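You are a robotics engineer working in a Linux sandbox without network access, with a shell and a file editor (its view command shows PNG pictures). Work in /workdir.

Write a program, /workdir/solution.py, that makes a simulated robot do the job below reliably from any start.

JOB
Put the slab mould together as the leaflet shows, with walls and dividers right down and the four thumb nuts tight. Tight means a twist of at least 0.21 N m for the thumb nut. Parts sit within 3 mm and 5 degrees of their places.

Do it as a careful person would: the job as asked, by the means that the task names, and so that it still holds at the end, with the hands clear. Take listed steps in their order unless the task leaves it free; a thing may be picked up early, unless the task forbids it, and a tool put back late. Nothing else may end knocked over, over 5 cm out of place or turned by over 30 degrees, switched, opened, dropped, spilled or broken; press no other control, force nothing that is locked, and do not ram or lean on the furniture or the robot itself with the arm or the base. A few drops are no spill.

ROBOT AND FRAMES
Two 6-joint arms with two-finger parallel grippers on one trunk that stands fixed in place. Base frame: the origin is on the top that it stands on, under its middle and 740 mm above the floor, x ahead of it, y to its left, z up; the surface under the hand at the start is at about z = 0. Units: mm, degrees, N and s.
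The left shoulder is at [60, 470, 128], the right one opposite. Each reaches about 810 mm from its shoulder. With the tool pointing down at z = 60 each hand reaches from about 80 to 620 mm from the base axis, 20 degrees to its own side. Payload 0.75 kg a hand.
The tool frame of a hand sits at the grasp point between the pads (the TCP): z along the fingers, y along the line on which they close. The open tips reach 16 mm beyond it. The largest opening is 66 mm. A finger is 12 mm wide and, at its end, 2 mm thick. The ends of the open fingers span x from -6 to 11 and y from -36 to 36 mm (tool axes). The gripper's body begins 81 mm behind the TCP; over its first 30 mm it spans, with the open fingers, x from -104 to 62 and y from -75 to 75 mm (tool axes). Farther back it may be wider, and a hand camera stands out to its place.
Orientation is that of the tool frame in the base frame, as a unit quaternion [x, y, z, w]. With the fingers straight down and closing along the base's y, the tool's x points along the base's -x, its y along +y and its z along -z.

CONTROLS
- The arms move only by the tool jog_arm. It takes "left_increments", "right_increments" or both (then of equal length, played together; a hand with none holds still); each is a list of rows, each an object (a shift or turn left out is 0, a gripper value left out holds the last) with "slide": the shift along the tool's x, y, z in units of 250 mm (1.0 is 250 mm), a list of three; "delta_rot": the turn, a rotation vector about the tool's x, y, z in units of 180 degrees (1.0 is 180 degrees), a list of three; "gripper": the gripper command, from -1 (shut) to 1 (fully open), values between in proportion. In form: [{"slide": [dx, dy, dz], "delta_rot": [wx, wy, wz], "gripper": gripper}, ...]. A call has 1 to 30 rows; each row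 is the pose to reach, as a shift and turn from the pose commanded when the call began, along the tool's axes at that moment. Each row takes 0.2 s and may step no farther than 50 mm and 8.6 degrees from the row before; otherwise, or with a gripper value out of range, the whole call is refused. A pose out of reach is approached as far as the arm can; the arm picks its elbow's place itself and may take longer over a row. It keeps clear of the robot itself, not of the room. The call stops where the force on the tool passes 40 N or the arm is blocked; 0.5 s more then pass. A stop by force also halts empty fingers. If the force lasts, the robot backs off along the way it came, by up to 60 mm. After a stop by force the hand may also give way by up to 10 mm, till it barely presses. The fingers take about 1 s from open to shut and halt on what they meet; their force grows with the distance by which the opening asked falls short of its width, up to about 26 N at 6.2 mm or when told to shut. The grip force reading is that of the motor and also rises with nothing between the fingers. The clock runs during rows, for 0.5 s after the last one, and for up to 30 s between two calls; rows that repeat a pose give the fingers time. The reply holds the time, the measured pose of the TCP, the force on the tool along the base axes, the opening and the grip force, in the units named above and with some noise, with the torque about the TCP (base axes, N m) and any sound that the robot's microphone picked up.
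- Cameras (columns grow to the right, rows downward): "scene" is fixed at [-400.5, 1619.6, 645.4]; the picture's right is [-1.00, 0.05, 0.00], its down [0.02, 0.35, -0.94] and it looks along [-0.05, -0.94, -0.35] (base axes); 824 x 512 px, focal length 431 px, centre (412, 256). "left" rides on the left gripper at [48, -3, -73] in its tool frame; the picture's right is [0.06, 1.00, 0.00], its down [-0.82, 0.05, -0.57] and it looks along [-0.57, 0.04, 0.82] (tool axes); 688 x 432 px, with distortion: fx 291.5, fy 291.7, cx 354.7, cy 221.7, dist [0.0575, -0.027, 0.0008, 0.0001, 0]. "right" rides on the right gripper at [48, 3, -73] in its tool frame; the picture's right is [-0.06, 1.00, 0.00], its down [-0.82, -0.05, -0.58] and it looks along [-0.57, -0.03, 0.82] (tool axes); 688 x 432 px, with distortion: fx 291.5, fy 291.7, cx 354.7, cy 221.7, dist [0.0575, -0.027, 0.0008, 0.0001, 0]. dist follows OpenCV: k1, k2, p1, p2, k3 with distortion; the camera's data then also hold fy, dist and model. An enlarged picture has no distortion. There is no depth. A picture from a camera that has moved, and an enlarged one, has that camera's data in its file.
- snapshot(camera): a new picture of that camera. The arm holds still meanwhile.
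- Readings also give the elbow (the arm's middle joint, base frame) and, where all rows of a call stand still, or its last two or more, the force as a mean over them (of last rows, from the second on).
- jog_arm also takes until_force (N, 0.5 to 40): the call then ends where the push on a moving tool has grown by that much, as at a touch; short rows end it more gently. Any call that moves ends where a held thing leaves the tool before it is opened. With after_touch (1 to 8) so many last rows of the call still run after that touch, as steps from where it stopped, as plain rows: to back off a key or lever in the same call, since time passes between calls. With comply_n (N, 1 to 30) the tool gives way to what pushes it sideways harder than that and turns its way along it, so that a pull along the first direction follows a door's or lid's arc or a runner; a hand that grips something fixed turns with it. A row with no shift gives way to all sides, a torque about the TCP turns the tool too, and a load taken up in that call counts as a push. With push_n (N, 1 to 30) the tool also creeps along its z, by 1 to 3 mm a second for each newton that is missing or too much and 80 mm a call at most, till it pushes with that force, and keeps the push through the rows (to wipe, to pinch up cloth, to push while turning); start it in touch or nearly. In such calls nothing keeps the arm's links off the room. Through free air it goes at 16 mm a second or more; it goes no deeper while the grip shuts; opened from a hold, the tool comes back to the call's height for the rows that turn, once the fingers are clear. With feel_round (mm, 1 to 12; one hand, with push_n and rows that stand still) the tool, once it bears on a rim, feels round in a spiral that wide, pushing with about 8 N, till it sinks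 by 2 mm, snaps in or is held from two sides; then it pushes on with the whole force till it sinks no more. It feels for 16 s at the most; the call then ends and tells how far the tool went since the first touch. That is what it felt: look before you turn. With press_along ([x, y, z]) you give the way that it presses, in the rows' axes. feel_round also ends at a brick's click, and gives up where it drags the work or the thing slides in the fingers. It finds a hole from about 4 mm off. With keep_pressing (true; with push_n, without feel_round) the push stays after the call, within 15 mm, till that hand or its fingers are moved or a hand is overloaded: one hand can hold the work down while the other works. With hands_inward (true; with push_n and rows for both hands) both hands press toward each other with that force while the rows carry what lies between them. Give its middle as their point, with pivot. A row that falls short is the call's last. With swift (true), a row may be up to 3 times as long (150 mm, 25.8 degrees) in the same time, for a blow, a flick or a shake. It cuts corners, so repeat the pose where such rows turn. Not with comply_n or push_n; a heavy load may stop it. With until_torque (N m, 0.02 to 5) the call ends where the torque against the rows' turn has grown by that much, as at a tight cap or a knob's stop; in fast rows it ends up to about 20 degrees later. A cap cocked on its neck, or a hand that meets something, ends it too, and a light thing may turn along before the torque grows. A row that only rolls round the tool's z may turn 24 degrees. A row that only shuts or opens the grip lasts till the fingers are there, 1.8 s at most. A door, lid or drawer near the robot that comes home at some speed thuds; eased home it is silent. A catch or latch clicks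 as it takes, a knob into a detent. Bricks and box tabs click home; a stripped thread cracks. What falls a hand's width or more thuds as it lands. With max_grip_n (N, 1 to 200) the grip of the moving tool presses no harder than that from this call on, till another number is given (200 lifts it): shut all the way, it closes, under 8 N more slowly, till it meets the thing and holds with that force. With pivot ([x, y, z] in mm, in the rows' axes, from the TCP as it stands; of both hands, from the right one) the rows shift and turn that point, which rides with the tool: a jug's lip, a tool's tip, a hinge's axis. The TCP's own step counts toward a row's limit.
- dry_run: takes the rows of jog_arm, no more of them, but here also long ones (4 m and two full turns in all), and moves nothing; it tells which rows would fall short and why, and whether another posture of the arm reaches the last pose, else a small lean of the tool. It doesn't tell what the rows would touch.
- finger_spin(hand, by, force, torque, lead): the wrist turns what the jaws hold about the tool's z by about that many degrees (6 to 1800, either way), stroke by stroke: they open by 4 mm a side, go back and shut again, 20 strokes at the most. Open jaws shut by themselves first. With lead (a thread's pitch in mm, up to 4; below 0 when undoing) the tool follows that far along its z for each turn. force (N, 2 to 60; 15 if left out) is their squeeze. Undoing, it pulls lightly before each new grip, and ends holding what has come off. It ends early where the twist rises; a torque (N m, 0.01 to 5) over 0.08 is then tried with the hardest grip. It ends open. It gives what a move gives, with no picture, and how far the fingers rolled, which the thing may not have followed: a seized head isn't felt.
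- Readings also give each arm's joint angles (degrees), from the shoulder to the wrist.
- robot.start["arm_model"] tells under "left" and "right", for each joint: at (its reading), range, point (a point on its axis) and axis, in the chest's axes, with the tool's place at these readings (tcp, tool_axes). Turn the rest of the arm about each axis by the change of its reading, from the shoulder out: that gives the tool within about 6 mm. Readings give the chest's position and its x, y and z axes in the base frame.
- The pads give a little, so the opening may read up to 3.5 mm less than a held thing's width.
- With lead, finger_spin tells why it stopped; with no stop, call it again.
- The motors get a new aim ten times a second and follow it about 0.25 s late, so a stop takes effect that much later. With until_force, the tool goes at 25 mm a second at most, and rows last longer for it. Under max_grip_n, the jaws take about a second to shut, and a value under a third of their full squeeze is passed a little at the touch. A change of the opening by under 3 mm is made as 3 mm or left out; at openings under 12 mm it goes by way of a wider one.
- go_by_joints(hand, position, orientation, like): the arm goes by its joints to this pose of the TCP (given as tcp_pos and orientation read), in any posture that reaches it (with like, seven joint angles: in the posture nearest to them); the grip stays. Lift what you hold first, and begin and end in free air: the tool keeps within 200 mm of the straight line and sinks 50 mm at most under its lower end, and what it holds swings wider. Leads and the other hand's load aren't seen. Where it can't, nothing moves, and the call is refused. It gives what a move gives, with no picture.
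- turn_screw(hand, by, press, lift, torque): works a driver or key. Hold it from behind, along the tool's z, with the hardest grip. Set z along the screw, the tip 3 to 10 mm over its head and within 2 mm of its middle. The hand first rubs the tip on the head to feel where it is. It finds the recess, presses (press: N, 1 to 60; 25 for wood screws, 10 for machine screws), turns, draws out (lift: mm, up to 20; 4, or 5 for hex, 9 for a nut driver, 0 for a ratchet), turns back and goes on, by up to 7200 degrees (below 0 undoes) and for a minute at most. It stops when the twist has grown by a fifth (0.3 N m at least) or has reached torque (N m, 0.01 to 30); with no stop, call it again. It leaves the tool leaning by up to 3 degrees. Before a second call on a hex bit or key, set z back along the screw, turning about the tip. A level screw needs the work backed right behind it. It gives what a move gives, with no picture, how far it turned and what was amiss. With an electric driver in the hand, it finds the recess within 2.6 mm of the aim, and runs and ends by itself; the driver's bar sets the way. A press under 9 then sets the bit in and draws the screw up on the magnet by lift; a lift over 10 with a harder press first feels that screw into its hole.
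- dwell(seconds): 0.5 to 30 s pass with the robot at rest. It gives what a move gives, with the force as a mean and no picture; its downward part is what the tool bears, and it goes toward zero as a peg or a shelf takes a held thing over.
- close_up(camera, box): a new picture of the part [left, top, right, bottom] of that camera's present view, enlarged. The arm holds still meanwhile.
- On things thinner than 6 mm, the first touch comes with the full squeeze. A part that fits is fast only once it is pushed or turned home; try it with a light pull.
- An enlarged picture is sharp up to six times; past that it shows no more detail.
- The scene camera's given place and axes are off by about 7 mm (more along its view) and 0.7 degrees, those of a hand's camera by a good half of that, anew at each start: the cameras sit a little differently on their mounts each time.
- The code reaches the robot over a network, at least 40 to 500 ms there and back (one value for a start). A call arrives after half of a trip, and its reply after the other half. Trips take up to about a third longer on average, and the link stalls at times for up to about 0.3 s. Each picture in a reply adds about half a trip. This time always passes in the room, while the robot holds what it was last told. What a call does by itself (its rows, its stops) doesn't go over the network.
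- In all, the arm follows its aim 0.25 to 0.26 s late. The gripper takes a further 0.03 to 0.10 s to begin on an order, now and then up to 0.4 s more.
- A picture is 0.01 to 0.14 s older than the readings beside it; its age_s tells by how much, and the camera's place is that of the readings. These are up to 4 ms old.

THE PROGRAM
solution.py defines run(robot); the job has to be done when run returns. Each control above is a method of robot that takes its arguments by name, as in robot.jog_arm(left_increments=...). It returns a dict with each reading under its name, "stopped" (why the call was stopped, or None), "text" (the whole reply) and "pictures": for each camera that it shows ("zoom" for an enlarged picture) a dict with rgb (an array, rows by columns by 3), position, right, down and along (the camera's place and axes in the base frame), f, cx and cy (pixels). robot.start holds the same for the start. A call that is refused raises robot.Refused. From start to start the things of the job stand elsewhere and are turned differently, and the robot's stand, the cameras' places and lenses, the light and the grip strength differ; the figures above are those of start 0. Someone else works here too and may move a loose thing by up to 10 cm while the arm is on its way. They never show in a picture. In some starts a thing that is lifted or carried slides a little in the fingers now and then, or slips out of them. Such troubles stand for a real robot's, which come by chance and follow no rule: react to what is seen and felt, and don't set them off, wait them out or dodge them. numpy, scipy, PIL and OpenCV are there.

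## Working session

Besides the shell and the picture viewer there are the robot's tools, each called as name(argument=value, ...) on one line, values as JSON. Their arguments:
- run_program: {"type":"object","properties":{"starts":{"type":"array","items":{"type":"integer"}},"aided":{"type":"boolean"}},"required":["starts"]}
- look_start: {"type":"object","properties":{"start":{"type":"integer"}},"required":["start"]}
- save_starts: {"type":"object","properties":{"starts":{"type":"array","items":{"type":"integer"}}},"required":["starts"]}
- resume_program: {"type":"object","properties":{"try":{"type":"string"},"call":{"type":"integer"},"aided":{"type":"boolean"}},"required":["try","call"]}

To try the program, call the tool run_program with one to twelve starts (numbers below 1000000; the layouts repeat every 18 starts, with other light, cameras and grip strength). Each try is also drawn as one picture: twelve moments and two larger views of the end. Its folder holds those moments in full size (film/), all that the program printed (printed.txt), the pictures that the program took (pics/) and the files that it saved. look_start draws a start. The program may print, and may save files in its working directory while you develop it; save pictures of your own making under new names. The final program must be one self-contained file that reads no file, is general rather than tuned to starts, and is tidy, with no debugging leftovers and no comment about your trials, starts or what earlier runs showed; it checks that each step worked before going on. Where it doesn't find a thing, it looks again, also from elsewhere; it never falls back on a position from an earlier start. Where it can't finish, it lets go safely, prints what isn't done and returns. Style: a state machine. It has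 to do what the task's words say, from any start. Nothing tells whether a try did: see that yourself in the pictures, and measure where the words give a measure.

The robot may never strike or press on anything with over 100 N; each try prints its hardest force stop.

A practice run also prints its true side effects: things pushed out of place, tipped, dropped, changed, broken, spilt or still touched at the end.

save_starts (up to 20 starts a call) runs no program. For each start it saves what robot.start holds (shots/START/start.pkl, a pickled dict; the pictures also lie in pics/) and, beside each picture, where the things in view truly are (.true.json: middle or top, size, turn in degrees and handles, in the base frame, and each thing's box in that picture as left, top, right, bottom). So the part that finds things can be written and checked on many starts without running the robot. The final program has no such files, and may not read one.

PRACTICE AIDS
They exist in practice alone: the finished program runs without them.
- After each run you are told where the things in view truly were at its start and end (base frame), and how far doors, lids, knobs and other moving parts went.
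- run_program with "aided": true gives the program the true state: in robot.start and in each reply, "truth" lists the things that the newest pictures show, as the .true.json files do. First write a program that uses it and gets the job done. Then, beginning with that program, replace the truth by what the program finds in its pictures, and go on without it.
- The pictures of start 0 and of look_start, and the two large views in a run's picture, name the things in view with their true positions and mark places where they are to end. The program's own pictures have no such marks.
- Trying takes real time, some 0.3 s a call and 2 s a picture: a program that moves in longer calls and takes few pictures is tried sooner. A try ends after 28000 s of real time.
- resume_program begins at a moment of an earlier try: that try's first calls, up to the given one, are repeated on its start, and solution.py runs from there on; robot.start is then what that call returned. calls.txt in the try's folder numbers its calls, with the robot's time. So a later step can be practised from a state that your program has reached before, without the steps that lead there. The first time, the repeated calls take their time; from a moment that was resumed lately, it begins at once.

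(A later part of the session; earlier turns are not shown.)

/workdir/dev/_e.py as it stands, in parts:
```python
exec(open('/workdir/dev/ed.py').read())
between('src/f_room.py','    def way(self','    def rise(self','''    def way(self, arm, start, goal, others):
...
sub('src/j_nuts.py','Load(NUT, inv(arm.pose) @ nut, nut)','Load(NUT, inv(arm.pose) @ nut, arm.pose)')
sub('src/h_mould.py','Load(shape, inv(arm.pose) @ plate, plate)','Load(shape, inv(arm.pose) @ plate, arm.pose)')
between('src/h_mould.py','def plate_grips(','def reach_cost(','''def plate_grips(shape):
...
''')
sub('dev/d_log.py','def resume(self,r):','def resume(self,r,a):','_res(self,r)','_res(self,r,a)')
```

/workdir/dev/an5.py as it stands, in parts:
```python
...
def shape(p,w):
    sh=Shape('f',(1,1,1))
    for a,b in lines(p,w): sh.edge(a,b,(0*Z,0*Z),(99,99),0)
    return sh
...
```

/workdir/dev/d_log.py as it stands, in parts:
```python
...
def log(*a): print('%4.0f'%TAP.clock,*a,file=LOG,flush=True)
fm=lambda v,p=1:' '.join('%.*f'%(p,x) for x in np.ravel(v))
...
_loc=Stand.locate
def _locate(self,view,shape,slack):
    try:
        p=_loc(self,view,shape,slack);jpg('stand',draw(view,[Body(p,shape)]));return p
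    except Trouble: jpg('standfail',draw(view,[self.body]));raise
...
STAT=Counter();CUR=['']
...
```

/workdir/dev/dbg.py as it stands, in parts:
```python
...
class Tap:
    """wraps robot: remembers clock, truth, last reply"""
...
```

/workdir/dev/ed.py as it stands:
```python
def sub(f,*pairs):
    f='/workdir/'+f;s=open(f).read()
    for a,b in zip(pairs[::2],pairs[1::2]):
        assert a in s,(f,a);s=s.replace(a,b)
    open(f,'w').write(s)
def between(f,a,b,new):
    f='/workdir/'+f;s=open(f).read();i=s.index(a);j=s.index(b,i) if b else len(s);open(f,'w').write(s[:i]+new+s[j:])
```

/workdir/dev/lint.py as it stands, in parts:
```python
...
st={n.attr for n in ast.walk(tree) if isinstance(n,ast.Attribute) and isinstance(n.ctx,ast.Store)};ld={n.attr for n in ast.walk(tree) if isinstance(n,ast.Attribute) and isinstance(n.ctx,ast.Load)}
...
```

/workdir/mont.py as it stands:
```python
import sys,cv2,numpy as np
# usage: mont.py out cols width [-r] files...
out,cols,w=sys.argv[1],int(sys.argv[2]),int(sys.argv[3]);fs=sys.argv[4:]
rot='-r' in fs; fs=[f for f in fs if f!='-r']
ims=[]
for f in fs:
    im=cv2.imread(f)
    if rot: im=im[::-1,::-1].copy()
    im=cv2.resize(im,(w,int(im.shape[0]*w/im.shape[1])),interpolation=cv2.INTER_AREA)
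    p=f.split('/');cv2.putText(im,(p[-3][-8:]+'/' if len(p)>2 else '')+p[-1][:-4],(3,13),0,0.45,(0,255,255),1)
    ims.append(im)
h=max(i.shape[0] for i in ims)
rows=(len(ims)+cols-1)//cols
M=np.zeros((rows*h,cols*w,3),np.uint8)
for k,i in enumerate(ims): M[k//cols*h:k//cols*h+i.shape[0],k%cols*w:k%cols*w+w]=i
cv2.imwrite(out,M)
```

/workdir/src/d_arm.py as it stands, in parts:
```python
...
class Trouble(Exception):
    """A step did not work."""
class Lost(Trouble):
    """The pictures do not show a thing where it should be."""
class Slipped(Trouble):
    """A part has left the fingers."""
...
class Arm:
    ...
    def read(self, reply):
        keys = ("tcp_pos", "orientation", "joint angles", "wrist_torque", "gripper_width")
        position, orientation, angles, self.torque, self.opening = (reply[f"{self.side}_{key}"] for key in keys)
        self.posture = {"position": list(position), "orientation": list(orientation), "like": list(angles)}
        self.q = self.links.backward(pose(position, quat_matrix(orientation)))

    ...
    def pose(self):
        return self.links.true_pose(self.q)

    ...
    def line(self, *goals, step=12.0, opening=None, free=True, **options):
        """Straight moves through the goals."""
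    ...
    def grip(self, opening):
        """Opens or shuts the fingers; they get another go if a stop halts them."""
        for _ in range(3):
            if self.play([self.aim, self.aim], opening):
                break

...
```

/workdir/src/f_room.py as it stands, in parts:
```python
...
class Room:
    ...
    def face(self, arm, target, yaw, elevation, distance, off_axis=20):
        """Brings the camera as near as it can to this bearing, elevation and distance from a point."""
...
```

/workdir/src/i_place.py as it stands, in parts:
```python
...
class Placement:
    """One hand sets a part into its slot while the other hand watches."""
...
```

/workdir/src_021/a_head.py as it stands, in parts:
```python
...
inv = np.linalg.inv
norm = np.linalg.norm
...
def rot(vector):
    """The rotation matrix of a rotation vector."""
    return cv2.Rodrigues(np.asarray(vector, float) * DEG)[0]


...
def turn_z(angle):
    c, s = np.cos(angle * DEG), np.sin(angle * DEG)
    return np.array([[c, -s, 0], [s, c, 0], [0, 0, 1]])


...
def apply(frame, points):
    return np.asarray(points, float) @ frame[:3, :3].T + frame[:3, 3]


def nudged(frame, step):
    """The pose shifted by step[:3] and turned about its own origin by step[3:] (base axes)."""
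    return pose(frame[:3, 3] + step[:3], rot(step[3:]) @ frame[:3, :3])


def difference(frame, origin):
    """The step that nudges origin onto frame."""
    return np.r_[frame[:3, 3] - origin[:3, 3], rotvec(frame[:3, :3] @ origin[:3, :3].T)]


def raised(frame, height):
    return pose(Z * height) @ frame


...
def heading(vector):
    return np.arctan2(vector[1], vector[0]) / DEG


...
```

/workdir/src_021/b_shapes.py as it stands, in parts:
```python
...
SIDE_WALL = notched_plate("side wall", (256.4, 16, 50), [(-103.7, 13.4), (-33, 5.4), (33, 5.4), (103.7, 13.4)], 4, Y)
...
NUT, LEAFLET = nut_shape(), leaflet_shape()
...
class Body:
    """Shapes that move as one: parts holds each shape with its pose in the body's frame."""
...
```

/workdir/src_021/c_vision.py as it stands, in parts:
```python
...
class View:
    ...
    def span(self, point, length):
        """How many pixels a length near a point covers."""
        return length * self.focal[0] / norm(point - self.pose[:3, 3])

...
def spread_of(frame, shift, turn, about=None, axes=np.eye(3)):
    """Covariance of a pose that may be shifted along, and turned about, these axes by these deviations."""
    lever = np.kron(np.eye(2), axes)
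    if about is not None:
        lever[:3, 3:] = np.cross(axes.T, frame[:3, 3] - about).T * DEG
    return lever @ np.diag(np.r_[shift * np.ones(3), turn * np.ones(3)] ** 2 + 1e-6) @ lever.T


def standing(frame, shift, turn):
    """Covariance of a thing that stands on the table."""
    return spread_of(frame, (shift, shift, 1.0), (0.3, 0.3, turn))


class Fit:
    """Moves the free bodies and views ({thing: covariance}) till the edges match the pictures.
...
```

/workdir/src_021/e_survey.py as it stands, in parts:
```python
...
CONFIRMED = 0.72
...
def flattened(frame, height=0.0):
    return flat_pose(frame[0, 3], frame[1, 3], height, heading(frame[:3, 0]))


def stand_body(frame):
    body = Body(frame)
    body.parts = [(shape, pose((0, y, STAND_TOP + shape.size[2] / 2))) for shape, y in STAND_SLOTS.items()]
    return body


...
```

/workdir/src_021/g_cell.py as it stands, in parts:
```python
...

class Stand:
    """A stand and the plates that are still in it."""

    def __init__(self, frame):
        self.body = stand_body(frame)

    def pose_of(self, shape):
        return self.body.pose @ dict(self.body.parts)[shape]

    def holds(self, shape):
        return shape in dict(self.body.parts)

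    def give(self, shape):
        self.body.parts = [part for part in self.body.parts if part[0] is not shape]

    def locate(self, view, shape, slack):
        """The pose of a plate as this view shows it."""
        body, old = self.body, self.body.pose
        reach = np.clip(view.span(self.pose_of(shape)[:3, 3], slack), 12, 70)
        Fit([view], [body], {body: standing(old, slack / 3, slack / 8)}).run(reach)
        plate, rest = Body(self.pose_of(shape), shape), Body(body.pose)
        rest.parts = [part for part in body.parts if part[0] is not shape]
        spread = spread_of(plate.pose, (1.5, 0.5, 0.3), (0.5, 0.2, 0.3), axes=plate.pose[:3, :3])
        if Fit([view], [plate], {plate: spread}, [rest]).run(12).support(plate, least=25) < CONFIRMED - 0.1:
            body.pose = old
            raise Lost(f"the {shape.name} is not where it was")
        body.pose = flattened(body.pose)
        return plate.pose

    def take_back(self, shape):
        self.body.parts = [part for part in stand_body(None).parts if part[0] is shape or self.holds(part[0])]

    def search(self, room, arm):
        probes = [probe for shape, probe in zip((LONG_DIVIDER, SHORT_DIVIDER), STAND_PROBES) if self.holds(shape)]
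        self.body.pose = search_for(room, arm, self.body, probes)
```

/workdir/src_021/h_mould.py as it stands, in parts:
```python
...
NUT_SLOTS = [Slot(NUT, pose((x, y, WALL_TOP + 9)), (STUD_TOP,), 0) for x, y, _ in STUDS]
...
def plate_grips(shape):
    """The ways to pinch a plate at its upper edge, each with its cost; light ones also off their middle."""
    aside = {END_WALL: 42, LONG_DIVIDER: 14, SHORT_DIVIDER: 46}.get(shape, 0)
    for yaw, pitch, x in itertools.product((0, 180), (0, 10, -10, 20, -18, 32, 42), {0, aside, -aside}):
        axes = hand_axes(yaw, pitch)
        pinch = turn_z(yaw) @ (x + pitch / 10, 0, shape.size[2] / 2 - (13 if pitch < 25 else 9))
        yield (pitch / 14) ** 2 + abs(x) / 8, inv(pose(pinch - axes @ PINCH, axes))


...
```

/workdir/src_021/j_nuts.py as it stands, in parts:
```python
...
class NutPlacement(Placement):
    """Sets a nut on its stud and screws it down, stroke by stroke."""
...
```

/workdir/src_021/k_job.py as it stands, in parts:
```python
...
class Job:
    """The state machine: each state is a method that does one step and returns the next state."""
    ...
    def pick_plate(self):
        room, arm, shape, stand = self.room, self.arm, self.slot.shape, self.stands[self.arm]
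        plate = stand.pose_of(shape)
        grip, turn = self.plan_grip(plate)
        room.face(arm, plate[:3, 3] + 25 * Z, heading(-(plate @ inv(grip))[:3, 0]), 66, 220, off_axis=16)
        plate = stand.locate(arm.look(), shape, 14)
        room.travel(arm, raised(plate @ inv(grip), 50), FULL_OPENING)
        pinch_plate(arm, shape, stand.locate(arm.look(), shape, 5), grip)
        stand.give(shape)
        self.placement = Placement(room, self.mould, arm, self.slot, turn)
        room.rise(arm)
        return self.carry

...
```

run_program(starts=[2,4,7,8], aided=true)

```text
start 2: the program ran to its end; ended at 213 s after 122 calls; force stops 0; side effects: none; picture: runs/023_start2/film.png
truly, at the start (base frame, mm): mould base middle [248.0, -26.0, 41.0], turned -173.0 degrees; side wall middle [278.0, 330.0, 37.0], turned 169.0 degrees; end wall middle [269.0, 280.0, 37.0], turned 169.0 degrees; long divider middle [261.0, 237.0, 43.0], turned 169.0 degrees; short divider middle [253.0, 198.0, 43.0], turned 169.0 degrees; side wall middle [283.0, -325.0, 37.0], turned 0.0 degrees; end wall middle [283.0, -274.0, 37.0], turned 0.0 degrees; long divider middle [283.0, -230.0, 43.0], turned 0.0 degrees; short divider middle [283.0, -190.0, 43.0], turned 0.0 degrees; thumb nut middle [249.0, -379.0, 21.0], turned 90.0 degrees; thumb nut middle [322.0, 377.0, 21.0], turned 79.0 degrees; thumb nut middle [330.0, -378.0, 21.0], turned 67.0 degrees; plate stand middle [283.0, -281.0, 13.0], turned -90.0 degrees; slab mould leaflet middle [542.0, -32.0, 133.0], turned -89.0 degrees; plate stand middle [270.0, 287.0, 13.0], turned -101.0 degrees
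truly, at the end (base frame, mm): mould base middle [248.0, -26.0, 41.0], turned -173.0 degrees; side wall middle [278.0, 331.0, 37.0], turned 169.0 degrees; end wall middle [268.0, 281.0, 37.0], turned 169.0 degrees; long divider middle [251.0, 235.0, 51.0], turned 167.0 degrees; short divider middle [249.0, 200.0, 51.0], turned 171.0 degrees; side wall middle [284.0, -326.0, 37.0], turned 0.0 degrees; end wall middle [285.0, -275.0, 37.0], turned 0.0 degrees; long divider middle [285.0, -232.0, 43.0], turned 0.0 degrees; short divider middle [282.0, -189.0, 43.0], turned 0.0 degrees; thumb nut middle [249.0, -379.0, 21.0], turned 90.0 degrees; thumb nut middle [322.0, 377.0, 21.0], turned 79.0 degrees; thumb nut middle [330.0, -378.0, 21.0], turned 67.0 degrees; plate stand middle [270.0, 287.0, 13.0], turned -101.0 degrees; plate stand middle [283.0, -281.0, 13.0], turned -90.0 degrees; face cloth middle [261.0, -557.0, 20.0], its own corners [[280.0, -484.0, 5.0], [205.0, -546.0, 3.0], [239.0, -701.0, 3.0], [357.0, -496.0, 5.0]], 35% lying open; slab mould leaflet middle [542.0, -32.0, 133.0], turned -89.0 degrees
left side wall drift -0.9 1.3 54.6 [('2 -3 0', 0)]
right side wall drift -0.2 -0.3 57.6 [('1 2 0', 0)]
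left end wall drift -0.3 1.4 73.9 [('1 -2 0', 0)]
right end wall drift 1.3 -1.6 50.6 [('1 3 0', 0)]
left long divider drift -0.5 0.3 66.2 [('9 2 8', 10)]
right long divider drift 0.4 1.2 71.2 [('1 1 0', 4)]
left short divider drift 1.0 1.3 53.1 [('4 -3 8', 8)]
right short divider drift -1.0 -0.1 47.5 [('-2 5 0', 3)]
Not done: 2 x side wall, 2 x end wall, 2 x long divider, 2 x short divider, 4 x thumb nut

start 4: the program ran to its end; ended at 214 s after 121 calls; force stops 0; side effects: none; picture: runs/023_start4/film.png
truly, at the start (base frame, mm): mould base middle [288.0, 29.0, 41.0], turned -165.0 degrees; side wall middle [336.0, 350.0, 37.0], turned 177.0 degrees; end wall middle [333.0, 300.0, 37.0], turned 177.0 degrees; long divider middle [331.0, 256.0, 43.0], turned 177.0 degrees; short divider middle [329.0, 216.0, 43.0], turned 177.0 degrees; side wall middle [330.0, -312.0, 37.0], turned 0.0 degrees; end wall middle [330.0, -261.0, 37.0], turned 0.0 degrees; long divider middle [330.0, -217.0, 43.0], turned 0.0 degrees; short divider middle [330.0, -177.0, 43.0], turned 0.0 degrees; thumb nut middle [315.0, 439.0, 14.0], turned 164.0 degrees; thumb nut middle [296.0, -366.0, 21.0], turned 90.0 degrees; thumb nut middle [373.0, 403.0, 21.0], turned 87.0 degrees; thumb nut middle [369.0, -382.0, 21.0], turned -172.0 degrees; plate stand middle [330.0, -268.0, 13.0], turned -90.0 degrees; plate stand middle [334.0, 306.0, 13.0], turned -93.0 degrees; slab mould leaflet middle [589.0, 32.0, 133.0], turned -90.0 degrees
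truly, at the end (base frame, mm): mould base middle [288.0, 29.0, 41.0], turned -165.0 degrees; side wall middle [342.0, 350.0, 37.0], turned 177.0 degrees; end wall middle [336.0, 299.0, 37.0], turned 177.0 degrees; long divider middle [331.0, 252.0, 43.0], turned 177.0 degrees; short divider middle [342.0, 218.0, 43.0], turned 177.0 degrees; side wall middle [330.0, -312.0, 37.0], turned 0.0 degrees; end wall middle [333.0, -261.0, 37.0], turned 0.0 degrees; long divider middle [331.0, -218.0, 43.0], turned 0.0 degrees; short divider middle [329.0, -178.0, 43.0], turned 0.0 degrees; thumb nut middle [315.0, 439.0, 14.0], turned 164.0 degrees; thumb nut middle [296.0, -366.0, 21.0], turned 90.0 degrees; thumb nut middle [373.0, 403.0, 21.0], turned 87.0 degrees; thumb nut middle [369.0, -382.0, 21.0], turned -172.0 degrees; plate stand middle [334.0, 306.0, 13.0], turned -93.0 degrees; plate stand middle [330.0, -269.0, 13.0], turned -90.0 degrees; face cloth middle [311.0, -557.0, 20.0], its own corners [[330.0, -484.0, 5.0], [255.0, -546.0, 3.0], [289.0, -701.0, 3.0], [407.0, -496.0, 5.0]], 35% lying open
left side wall drift -1.5 2.6 79.0 [('-5 1 0', 0)]
right side wall drift 0.4 0.2 64.3 [('-0 1 0', 0)]
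left end wall drift 1.8 0.5 81.3 [('-1 -0 0', 0)]
right end wall drift 1.8 0.1 48.9 [('3 1 0', 0)]
left long divider drift -0.1 -0.2 67.3 [('2 4 0', 8)]
right long divider drift 1.0 -0.6 57.1 [('-0 0 0', 0)]
left short divider drift 0.5 0.5 73.5 [('-6 -2 0', 8)]
right short divider drift -0.6 0.4 52.9 [('-2 1 0', 0)]
Not done: 2 x side wall, 2 x end wall, 2 x long divider, 2 x short divider, 4 x thumb nut

start 7: the program ran to its end; ended at 198 s after 121 calls; force stops 0; side effects: none; picture: runs/023_start7/film.png
truly, at the start (base frame, mm): mould base middle [250.0, 19.0, 41.0], turned 16.0 degrees; side wall middle [245.0, 337.0, 37.0], turned -173.0 degrees; end wall middle [251.0, 286.0, 37.0], turned -173.0 degrees; long divider middle [256.0, 243.0, 43.0], turned -173.0 degrees; short divider middle [261.0, 203.0, 43.0], turned -173.0 degrees; side wall middle [280.0, -312.0, 37.0], turned 0.0 degrees; end wall middle [280.0, -261.0, 37.0], turned 0.0 degrees; long divider middle [280.0, -217.0, 43.0], turned 0.0 degrees; short divider middle [280.0, -177.0, 43.0], turned 0.0 degrees; thumb nut middle [244.0, 375.0, 21.0], turned -156.0 degrees; thumb nut middle [262.0, -371.0, 21.0], turned 66.0 degrees; thumb nut middle [312.0, 412.0, 14.0], turned -83.0 degrees; thumb nut middle [314.0, -366.0, 21.0], turned 90.0 degrees; slab mould leaflet middle [531.0, 68.0, 133.0], turned -89.0 degrees; plate stand middle [280.0, -268.0, 13.0], turned -90.0 degrees; plate stand middle [250.0, 293.0, 13.0], turned -83.0 degrees
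truly, at the end (base frame, mm): mould base middle [250.0, 19.0, 41.0], turned 16.0 degrees; side wall middle [246.0, 338.0, 37.0], turned -173.0 degrees; end wall middle [251.0, 287.0, 37.0], turned -173.0 degrees; long divider middle [257.0, 243.0, 43.0], turned -173.0 degrees; short divider middle [261.0, 204.0, 43.0], turned -173.0 degrees; side wall middle [279.0, -312.0, 37.0], turned 0.0 degrees; end wall middle [279.0, -261.0, 37.0], turned 0.0 degrees; long divider middle [280.0, -217.0, 43.0], turned 0.0 degrees; short divider middle [273.0, -175.0, 43.0], turned 0.0 degrees; thumb nut middle [244.0, 376.0, 21.0], turned -156.0 degrees; thumb nut middle [262.0, -371.0, 21.0], turned 66.0 degrees; thumb nut middle [312.0, 412.0, 14.0], turned -83.0 degrees; thumb nut middle [314.0, -366.0, 21.0], turned 90.0 degrees; plate stand middle [250.0, 294.0, 13.0], turned -83.0 degrees; plate stand middle [280.0, -269.0, 13.0], turned -90.0 degrees; face cloth middle [261.0, -557.0, 20.0], its own corners [[280.0, -484.0, 5.0], [205.0, -546.0, 3.0], [239.0, -701.0, 3.0], [357.0, -496.0, 5.0]], 35% lying open
left side wall drift -1.2 -0.3 68.0 [('-5 -2 0', 0)]
right side wall drift -1.2 0.1 76.7 [('6 2 0', 0)]
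left end wall drift -0.5 -0.2 73.9 [('-3 -1 0', 0)]
right end wall drift -0.4 0.4 54.2 [('5 3 0', 0)]
left long divider drift 0.6 -0.2 57.7 [('-4 -0 0', 0)]
right long divider drift -1.6 0.5 75.7 [('6 3 0', 0)]
left short divider drift -0.4 0.2 46.0 [('-3 -1 0', 0)]
right short divider drift -0.4 0.2 73.3 [('-2 5 0', 6)]
Not done: 2 x side wall, 2 x end wall, 2 x long divider, 2 x short divider, 4 x thumb nut

start 8: the program ran to its end; ended at 183 s after 120 calls; force stops 0; side effects: none; picture: runs/023_start8/film.png
truly, at the start (base frame, mm): mould base middle [276.0, 23.0, 41.0], turned -163.0 degrees; side wall middle [317.0, 344.0, 37.0], turned 167.0 degrees; end wall middle [306.0, 294.0, 37.0], turned 167.0 degrees; long divider middle [296.0, 251.0, 43.0], turned 167.0 degrees; short divider middle [287.0, 212.0, 43.0], turned 167.0 degrees; side wall middle [330.0, -312.0, 37.0], turned 0.0 degrees; end wall middle [330.0, -261.0, 37.0], turned 0.0 degrees; long divider middle [330.0, -217.0, 43.0], turned 0.0 degrees; short divider middle [330.0, -177.0, 43.0], turned 0.0 degrees; thumb nut middle [272.0, 415.0, 21.0], turned 78.0 degrees; thumb nut middle [372.0, 379.0, 21.0], turned -45.0 degrees; thumb nut middle [383.0, -373.0, 21.0], turned 92.0 degrees; plate stand middle [330.0, -268.0, 13.0], turned -90.0 degrees; plate stand middle [307.0, 301.0, 13.0], turned -103.0 degrees; slab mould leaflet middle [595.0, -28.0, 133.0], turned -90.0 degrees
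truly, at the end (base frame, mm): mould base middle [276.0, 23.0, 41.0], turned -163.0 degrees; side wall middle [316.0, 344.0, 37.0], turned 168.0 degrees; end wall middle [307.0, 294.0, 37.0], turned 168.0 degrees; long divider middle [297.0, 254.0, 43.0], turned 168.0 degrees; short divider middle [287.0, 210.0, 43.0], turned 168.0 degrees; side wall middle [330.0, -311.0, 37.0], turned 0.0 degrees; end wall middle [330.0, -247.0, 32.0], turned 0.0 degrees; long divider middle [330.0, -220.0, 43.0], turned 0.0 degrees; short divider middle [330.0, -197.0, 45.0], turned 0.0 degrees; thumb nut middle [272.0, 415.0, 21.0], turned 78.0 degrees; thumb nut middle [271.0, -358.0, 21.0], turned -145.0 degrees; thumb nut middle [372.0, 379.0, 21.0], turned -45.0 degrees; thumb nut middle [383.0, -373.0, 21.0], turned 92.0 degrees; plate stand middle [307.0, 301.0, 13.0], turned -102.0 degrees; plate stand middle [330.0, -268.0, 13.0], turned -90.0 degrees; face cloth middle [311.0, -557.0, 20.0], its own corners [[331.0, -484.0, 5.0], [255.0, -546.0, 3.0], [289.0, -701.0, 3.0], [408.0, -496.0, 5.0]], 35% lying open
left side wall drift 0.4 -0.1 58.1 [('4 -5 0', 0)]
right side wall drift -0.1 -0.5 79.3 [('7 7 0', 0)]
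left end wall drift -0.2 -0.1 58.5 [('2 -4 0', 0)]
right end wall drift 0.5 -0.7 74.4 [('6 24 -5', 90)]
left long divider drift -0.4 0.3 77.3 [('-7 -7 0', 8)]
right long divider drift 0.0 0.8 58.6 [('6 9 0', 3)]
left short divider drift -0.3 -1.4 62.1 [('1 -3 0', 5)]
right short divider drift 0.2 0.5 58.6 [('5 -14 2', 47)]
Not done: 2 x side wall, 2 x end wall, 2 x long divider, 2 x short divider, 4 x thumb nut
```

```bash
cd /workdir; python3 mont.py v/a.png 3 440 $(ls runs/023_start2/*drop.jpg | sed -n '5p;7p') $(ls runs/023_start4/*drop.jpg | sed -n '7p') $(ls runs/023_start8/*drop.jpg | sed -n '4p;5p;8p'); cat src/c_vision.py | sed -n 95,240p
```

```text
        along = unit(np.einsum("nij,nj->ni", slopes, tangents[keep]))
        self.normals = along[:, ::-1] * (1, -1)
        self.pull = np.einsum("ni,nij->nj", self.normals, slopes)
        line = self.pixels[:, None] + np.arange(-reach - 1, reach + 2)[:, None] * self.normals[:, None]
        strips = [view.colours(line + s * along[:, None]) for s in (-1.5, 0, 1.5)]
        profile = sum(strips) / 3
        across = norm(profile[:, 2:] - profile[:, :-2], axis=2) / 2
        slant = norm(strips[2] - strips[0], axis=2)[:, 1:-1] / 3
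        self.contrast = across
        self.strength = np.maximum(across - 1.5 * slant, 0) / np.sqrt(profile[:, 1:-1].mean(axis=2) / 128 + 0.1)

    def jacobian(self, things):
        """How far each point moves across its edge when these bodies or views are nudged."""
        blocks = []
        for thing in things:
            sign = (thing is self.body) - (thing is self.view)
            blocks.append(sign * np.c_[self.pull, np.cross(self.points - thing.pose[:3, 3], self.pull) * DEG])
        return np.hstack(blocks)

    def peaks(self):
        """Per point and step across the edge: where exactly a contrast peaks, and its worth (0 to 1)."""
        before, here, after = self.contrast[:, :-2], self.contrast[:, 1:-1], self.contrast[:, 2:]
        shift = np.clip((before - after) / np.minimum(2 * (before - 2 * here + after), -1e-6), -0.5, 0.5)
        strength = self.strength[:, 1:-1]
        worth = strength ** 2 / (strength ** 2 + 25) * ((here >= before) & (here > after) & (strength > 2))
        return np.arange(1 - self.reach, self.reach) + shift, worth

    def support(self):
        """The share of the points that have an edge of the picture right beside them."""
        if not self.count:
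            return 0.0
        offsets, worth = self.peaks()
        return float(np.mean(((abs(offsets) < 0.6 + self.spread[:, None]) & (worth > 0.25)).any(axis=1)))


def spread_of(frame, shift, turn, about=None, axes=np.eye(3)):
    """Covariance of a pose that may be shifted along, and turned about, these axes by these deviations."""
    lever = np.kron(np.eye(2), axes)
    if about is not None:
        lever[:3, 3:] = np.cross(axes.T, frame[:3, 3] - about).T * DEG
    return lever @ np.diag(np.r_[shift * np.ones(3), turn * np.ones(3)] ** 2 + 1e-6) @ lever.T


def standing(frame, shift, turn):
    """Covariance of a thing that stands on the table."""
    return spread_of(frame, (shift, shift, 1.0), (0.3, 0.3, turn))


class Fit:
    """Moves the free bodies and views ({thing: covariance}) till the edges match the pictures.

    A thing is expected where it is, unless `expected` names another pose for it.
    """

    def __init__(self, views, bodies, free, blockers=(), expected=None):
        self.views, self.bodies, self.scene = views, bodies, [*bodies, *blockers]
        self.things = list(free)
        self.expected = [(expected or {}).get(thing, thing.pose) for thing in self.things]
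        self.prior = np.zeros((6 * len(free), 6 * len(free)))
        for i, covariance in enumerate(free.values()):
            self.prior[6 * i:6 * i + 6, 6 * i:6 * i + 6] = covariance
        self.covariance = self.prior

    def _traces(self, reach, spacing):
        traces = [Trace(view, body, self.scene, reach, spacing) for view in self.views for body in self.bodies
                  if view in self.things or body in self.things]
        return [trace for trace in traces if trace.count]

    def _strayed(self):
        return np.concatenate([difference(t.pose, e) for t, e in zip(self.things, self.expected)])

    def _nudge(self, step):
        for thing, part in zip(self.things, step.reshape(-1, 6)):
            thing.pose = nudged(thing.pose, part)

    def search(self, reach, count=400):
        """Looks for the best match within reach (pixels) with a swarm of guesses that cools down."""
        reach = int(reach)
        traces = self._traces(reach, 10)
        if not traces:
            return self
        random = np.random.default_rng(reach)
        slopes = np.vstack([trace.jacobian(self.things) for trace in traces])
        worth = np.vstack([trace.peaks()[1] for trace in traces]).astype(np.float32)
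        stiffness, strayed = inv(self.prior), self._strayed()
        leverage = np.sum(slopes @ inv(slopes.T @ slopes / 25 + stiffness) * slopes, axis=1) ** 0.5 + 1e-9
        chosen = random.choice(len(slopes), min(len(slopes), 400), replace=False, p=leverage / leverage.sum())
        slopes, worth = slopes[chosen], np.pad(worth[chosen], ((0, 0), (1, 1)))
        steps = np.arange(worth.shape[1])
        starts = np.arange(len(slopes)) * len(steps)

        def scatter(pixels):
            shape = np.linalg.cholesky(inv(slopes.T @ slopes / len(slopes) / pixels ** 2 + stiffness))
            return random.normal(size=(count, len(shape))) @ shape.T

        guesses = scatter(reach / 3)
        guesses[0] = 0
        for blur in np.geomspace(max(reach / 6, 1.5), 1.2, 5):
            table = worth.copy()
            for k in range(1, int(2 * blur) + 1):
                faded = worth * np.float32(np.exp(-0.5 * (k / blur) ** 2))
                np.maximum(table[:, k:], faded[:, :-k], out=table[:, k:])
                np.maximum(table[:, :-k], faded[:, k:], out=table[:, :-k])
            for _ in range(4):
                columns = np.clip(guesses @ slopes.T + reach + 0.5, 0, steps[-1]).astype(int)
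                away = guesses + strayed
                score = 80 * table.take(starts + columns).mean(axis=1) - 0.5 * np.sum(away @ stiffness * away, axis=1)
                best = guesses[np.argsort(-score)[:count // 10]]
                guesses = np.tile(best, (10, 1)) + scatter(blur / 2) * random.uniform(0.3, 1.3, (count, 1))
                guesses[:len(best)] = best
        self._nudge(best[0])
        return self

    def refine(self, gates=(3.0, 1.5, 1.0)):
        """Least squares on the nearest edges, with a gate (pixels) that narrows."""
        stiffness = inv(self.prior)
        for gate in gates:
            traces = self._traces(int(2 * gate + 3), 6)
            if not traces:
                break
            slopes = np.vstack([trace.jacobian(self.things) for trace in traces])
            offsets, worth = (np.vstack(column) for column in zip(*[trace.peaks() for trace in traces]))
            contrast = np.vstack([trace.contrast[:, 1:-1] for trace in traces])
            spread = np.concatenate([trace.spread for trace in traces])
            step, strayed, each = np.zeros(len(stiffness)), self._strayed(), np.arange(len(slopes))
            for _ in range(4):
                miss = (offsets - (slopes @ step)[:, None]) / (gate + spread[:, None] - 0.5)
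                match = worth * np.exp(-0.5 * miss ** 2)
                pick = (match * np.sqrt(contrast)).argmax(axis=1)
                weighted = slopes.T * (match[each, pick] / (2 * spread) ** 2)
                self.covariance = inv(weighted @ slopes + stiffness)
                step = self.covariance @ (weighted @ offsets[each, pick] - stiffness @ strayed)
            self._nudge(step)
        return self

    def run(self, reach):
        if reach > 16:
            self.search(reach)
        return self.search(min(reach, max(reach / 3, 12))).refine()

    def support(self, *bodies, least=15):
        """The share of the bodies' visible edges that the pictures confirm."""
        traces = [Trace(view, body, self.scene, 4, 6) for view in self.views for body in bodies]
        return sum(t.support() * t.count for t in traces) / max(sum(t.count for t in traces), least)
```

View /workdir/v/a.png

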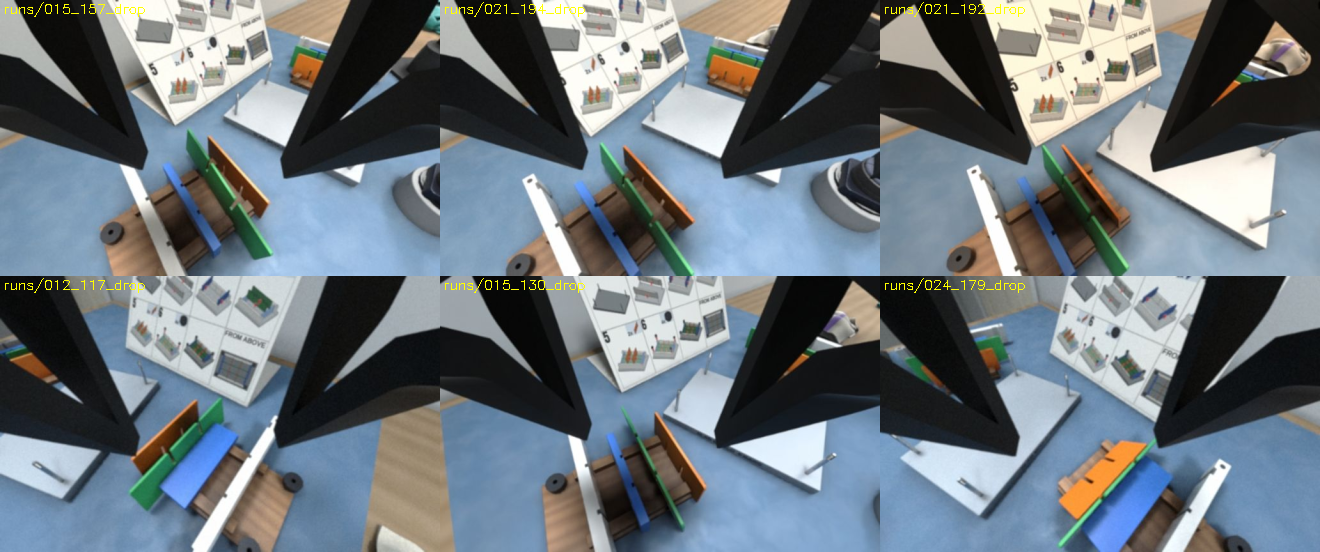

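```bash
cd /workdir; python3 - <<'EOF'
exec(open('/workdir/dev/ed.py').read())
between('src/g_cell.py',"class Stand:","    def search(self, room, arm):",
'''class Stand:
    """A stand and the plates that are still in it."""

    def __init__(self, frame):
        self.body, self.dropped = stand_body(frame), None

    def pose_of(self, shape):
        return self.body.pose @ dict(self.body.parts)[shape]

    def holds(self, shape):
        return shape in dict(self.body.parts)

    def give(self, shape):
        self.body.parts = [part for part in self.body.parts if part[0] is not shape]

    def take_back(self, shape):
        self.body.parts = [part for part in stand_body(None).parts if part[0] is shape or self.holds(part[0])]
        self.dropped = shape

    def match(self, view, shape, frame, shift, turn, reach):
        """The (support, pose) of a plate that is fitted to a view, within these deviations from a pose."""
        plate, rest = Body(frame, shape), Body(self.body.pose)
        rest.parts = [part for part in self.body.parts if part[0] is not shape]
        fit = Fit([view], [plate], {plate: spread_of(frame, shift, turn, axes=frame[:3, :3])}, [rest]).run(reach)
        return fit.support(plate, least=25), plate.pose

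    def match_askew(self, view, shape):
        """The best match for a plate that has dropped back: it may lean, or have one end on top of a block."""
        foot, matches = pose(-Z * shape.size[2] / 2), []
        for along, (lean, swing) in itertools.product((0, 9, -9), ((0, 0), (8, 0), (-8, 0), (0, 8), (0, -8))):
            frame = self.pose_of(shape) @ foot @ pose((along, 0, abs(swing)), rot((lean, swing, 0))) @ inv(foot)
            matches.append(self.match(view, shape, frame, (4, 3, 1.5), (3, 1.5, 1.5), 30))
        return max(matches, key=first)

    def locate(self, view, shape, slack):
        """The pose of a plate as this view shows it."""
        body, old = self.body, self.body.pose
        if shape is self.dropped:
            support, frame = self.match_askew(view, shape)
        else:
            reach = np.clip(view.span(self.pose_of(shape)[:3, 3], slack), 12, 70)
            Fit([view], [body], {body: standing(old, slack / 3, slack / 8)}).run(reach)
            support, frame = self.match(view, shape, self.pose_of(shape), (1.5, 0.5, 0.3), (0.5, 0.2, 0.3), 12)
        if support < CONFIRMED - 0.1:
            body.pose = old
            raise Lost(f"the {shape.name} is not where it was")
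        body.pose = flattened(body.pose)
        return frame

''')
sub('src/k_job.py',"""        room.face(arm, plate[:3, 3] + 25 * Z, heading(-(plate @ inv(grip))[:3, 0]), 66, 220, off_axis=16)
""","""        yaw = heading(-(plate @ inv(grip))[:3, 0]) + (0, 30, -30)[self.setbacks[self.slot] % 3]
        room.face(arm, plate[:3, 3] + 25 * Z, yaw, 66, 220, off_axis=16)
""")
sub('src/h_mould.py',"(pitch / 14) ** 2 + abs(x) / 8,","(pitch / 14) ** 2 + abs(x) / 8 + 5 * (pitch > 40),")
sub('dev/d_log.py',"p=_loc(self,view,shape,slack);","p=_loc(self,view,shape,slack);shape is self.dropped and log(' askew',fm(difference(inv(self.pose_of(shape))@p,np.eye(4))),[(fm(apply(inv(p),x['centre']),0),x.get('tilt')) for x in TAP.truth or [] if x['name']==shape.name and norm(x['centre']-p[:3,3])<60]);")
EOF
cat > dev/p_fault.py <<'EOF'
def run(robot):
    global TAP,START
    START=robot.start;TAP=Tap(robot);job=Job(TAP);room=job.room;seed=int(os.getcwd().split('start')[-1]);mode=seed//1000;rng=np.random.default_rng(seed);done=Counter()
    def once(key,n=1): done[key]+=1;return done[key]<=n
    def no_nuts(): job.given_up+=NUT_SLOTS
    if mode==1: # every plate drops once
        no_nuts();real=room.rise
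        def rise(a):
            if a.load and job.slot.shape is not SIDE_WALL and once(job.slot):
                a.line(raised(a.pose,rng.uniform(45,80)));a.grip(job.slot.shape.size[1]+3);raise Slipped('injected')
            real(a)
        room.rise=rise
    if mode==2: # retake every first plate of a pair; then put the last one back
        no_nuts();_s=Placement.seated;_b=Placement.bring
        Placement.seated=lambda s:_s(s) and not once(s.slot.shape,2)
        def bring(s):
            _b(s)
            if len(job.mould.parts)==7: raise Trouble('injected')
        Placement.bring=bring
    if mode==3: # wrong beliefs about mould and stands
        no_nuts();_b=Placement.bring;_p=Job.pick_plate
        def kick(T,d,y): a=rng.uniform(0,360);return nudged(T,np.r_[turn_z(a)@X*d,0,0,rng.choice([-y,y])])
        def bring(s):
            n=len(job.mould.parts)
            if n in(0,3,6) and once(('m',n)): job.mould.pose=kick(job.mould.pose,rng.uniform(40,90),15);log('KICK mould')
            _b(s)
        Placement.bring=bring
        def pick_plate(s):
            n=len(job.mould.parts)
            if n in(1,4,7) and once(('s',n)): st=job.stands[job.arm];st.body.pose=kick(st.body.pose,rng.uniform(40,90),15);log('KICK stand')
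            return _p(s)
        Job.pick_plate=pick_plate
    if mode==4: # nuts: drop at lift, lost in regrip, put back, false early tightness
        real=room.rise;_r=NutPlacement.regrip;_b=Placement.bring;_t=NutPlacement.stroke;k=lambda:len(job.mould.parts)-8
        def rise(a):
            if a.load and a.load.shape is NUT and once(job.slot):
                a.line(raised(a.pose,rng.uniform(45,80)));a.grip(31);raise Slipped('injected')
            real(a)
        room.rise=rise
        def regrip(s):
            _r(s)
            if k() in(0,1) and s.turned>700 and once(('r',k())): raise Lost('injected')
        NutPlacement.regrip=regrip
        _i=NutPlacement.__init__
        def init(s,*a):
            if k()==2 and once('pb'): raise Trouble('injected')
            _i(s,*a)
        NutPlacement.__init__=init
        NutPlacement.stroke=lambda s:_t(s) or (k()==3 and s.turned>700 and once('t'))
    job.run();log('END',dict(STAT),'cpu %.0f'%time.process_time())
EOF
./build.sh dev/dbg.py dev/d_log.py dev/p_fault.py; python3 dev/lint.py; python3 dev/kin.py 10 11 0; python3 -c "print([(s,s%18) for s in (1010,1012,1016,1014,2005,2016,3006,3013,4000,4009)])"
```

```text
2588 solution.py
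stored only set()
unknown attrs {'ERROR_SPREAD', 'half_span', 'least_support', 'DIRECTIONS', 'shape'}
long 1349 121 if other.shape in (SIDE_WALL, END_WALL) and other 
long 1628 122 spread = spread_of(expected, (slide, across, slide
long 1927 123 gaps = np.min([marks[:, 2], box_gaps(marks, self.t
long 1933 124 return cost + links.strain(self.room.aloft(self.ar
long 2267 124 self.slot = min(slots, key=lambda slot: stud_cost(
10 L10 done 12 drag [-22. -13.   9.] plate 9 nut 7 turns 1 sweep 300 gap  mould    6s
[(1010, 2), (1012, 4), (1016, 8), (1014, 6), (2005, 7), (2016, 0), (3006, 0), (3013, 7), (4000, 4), (4009, 13)]
```

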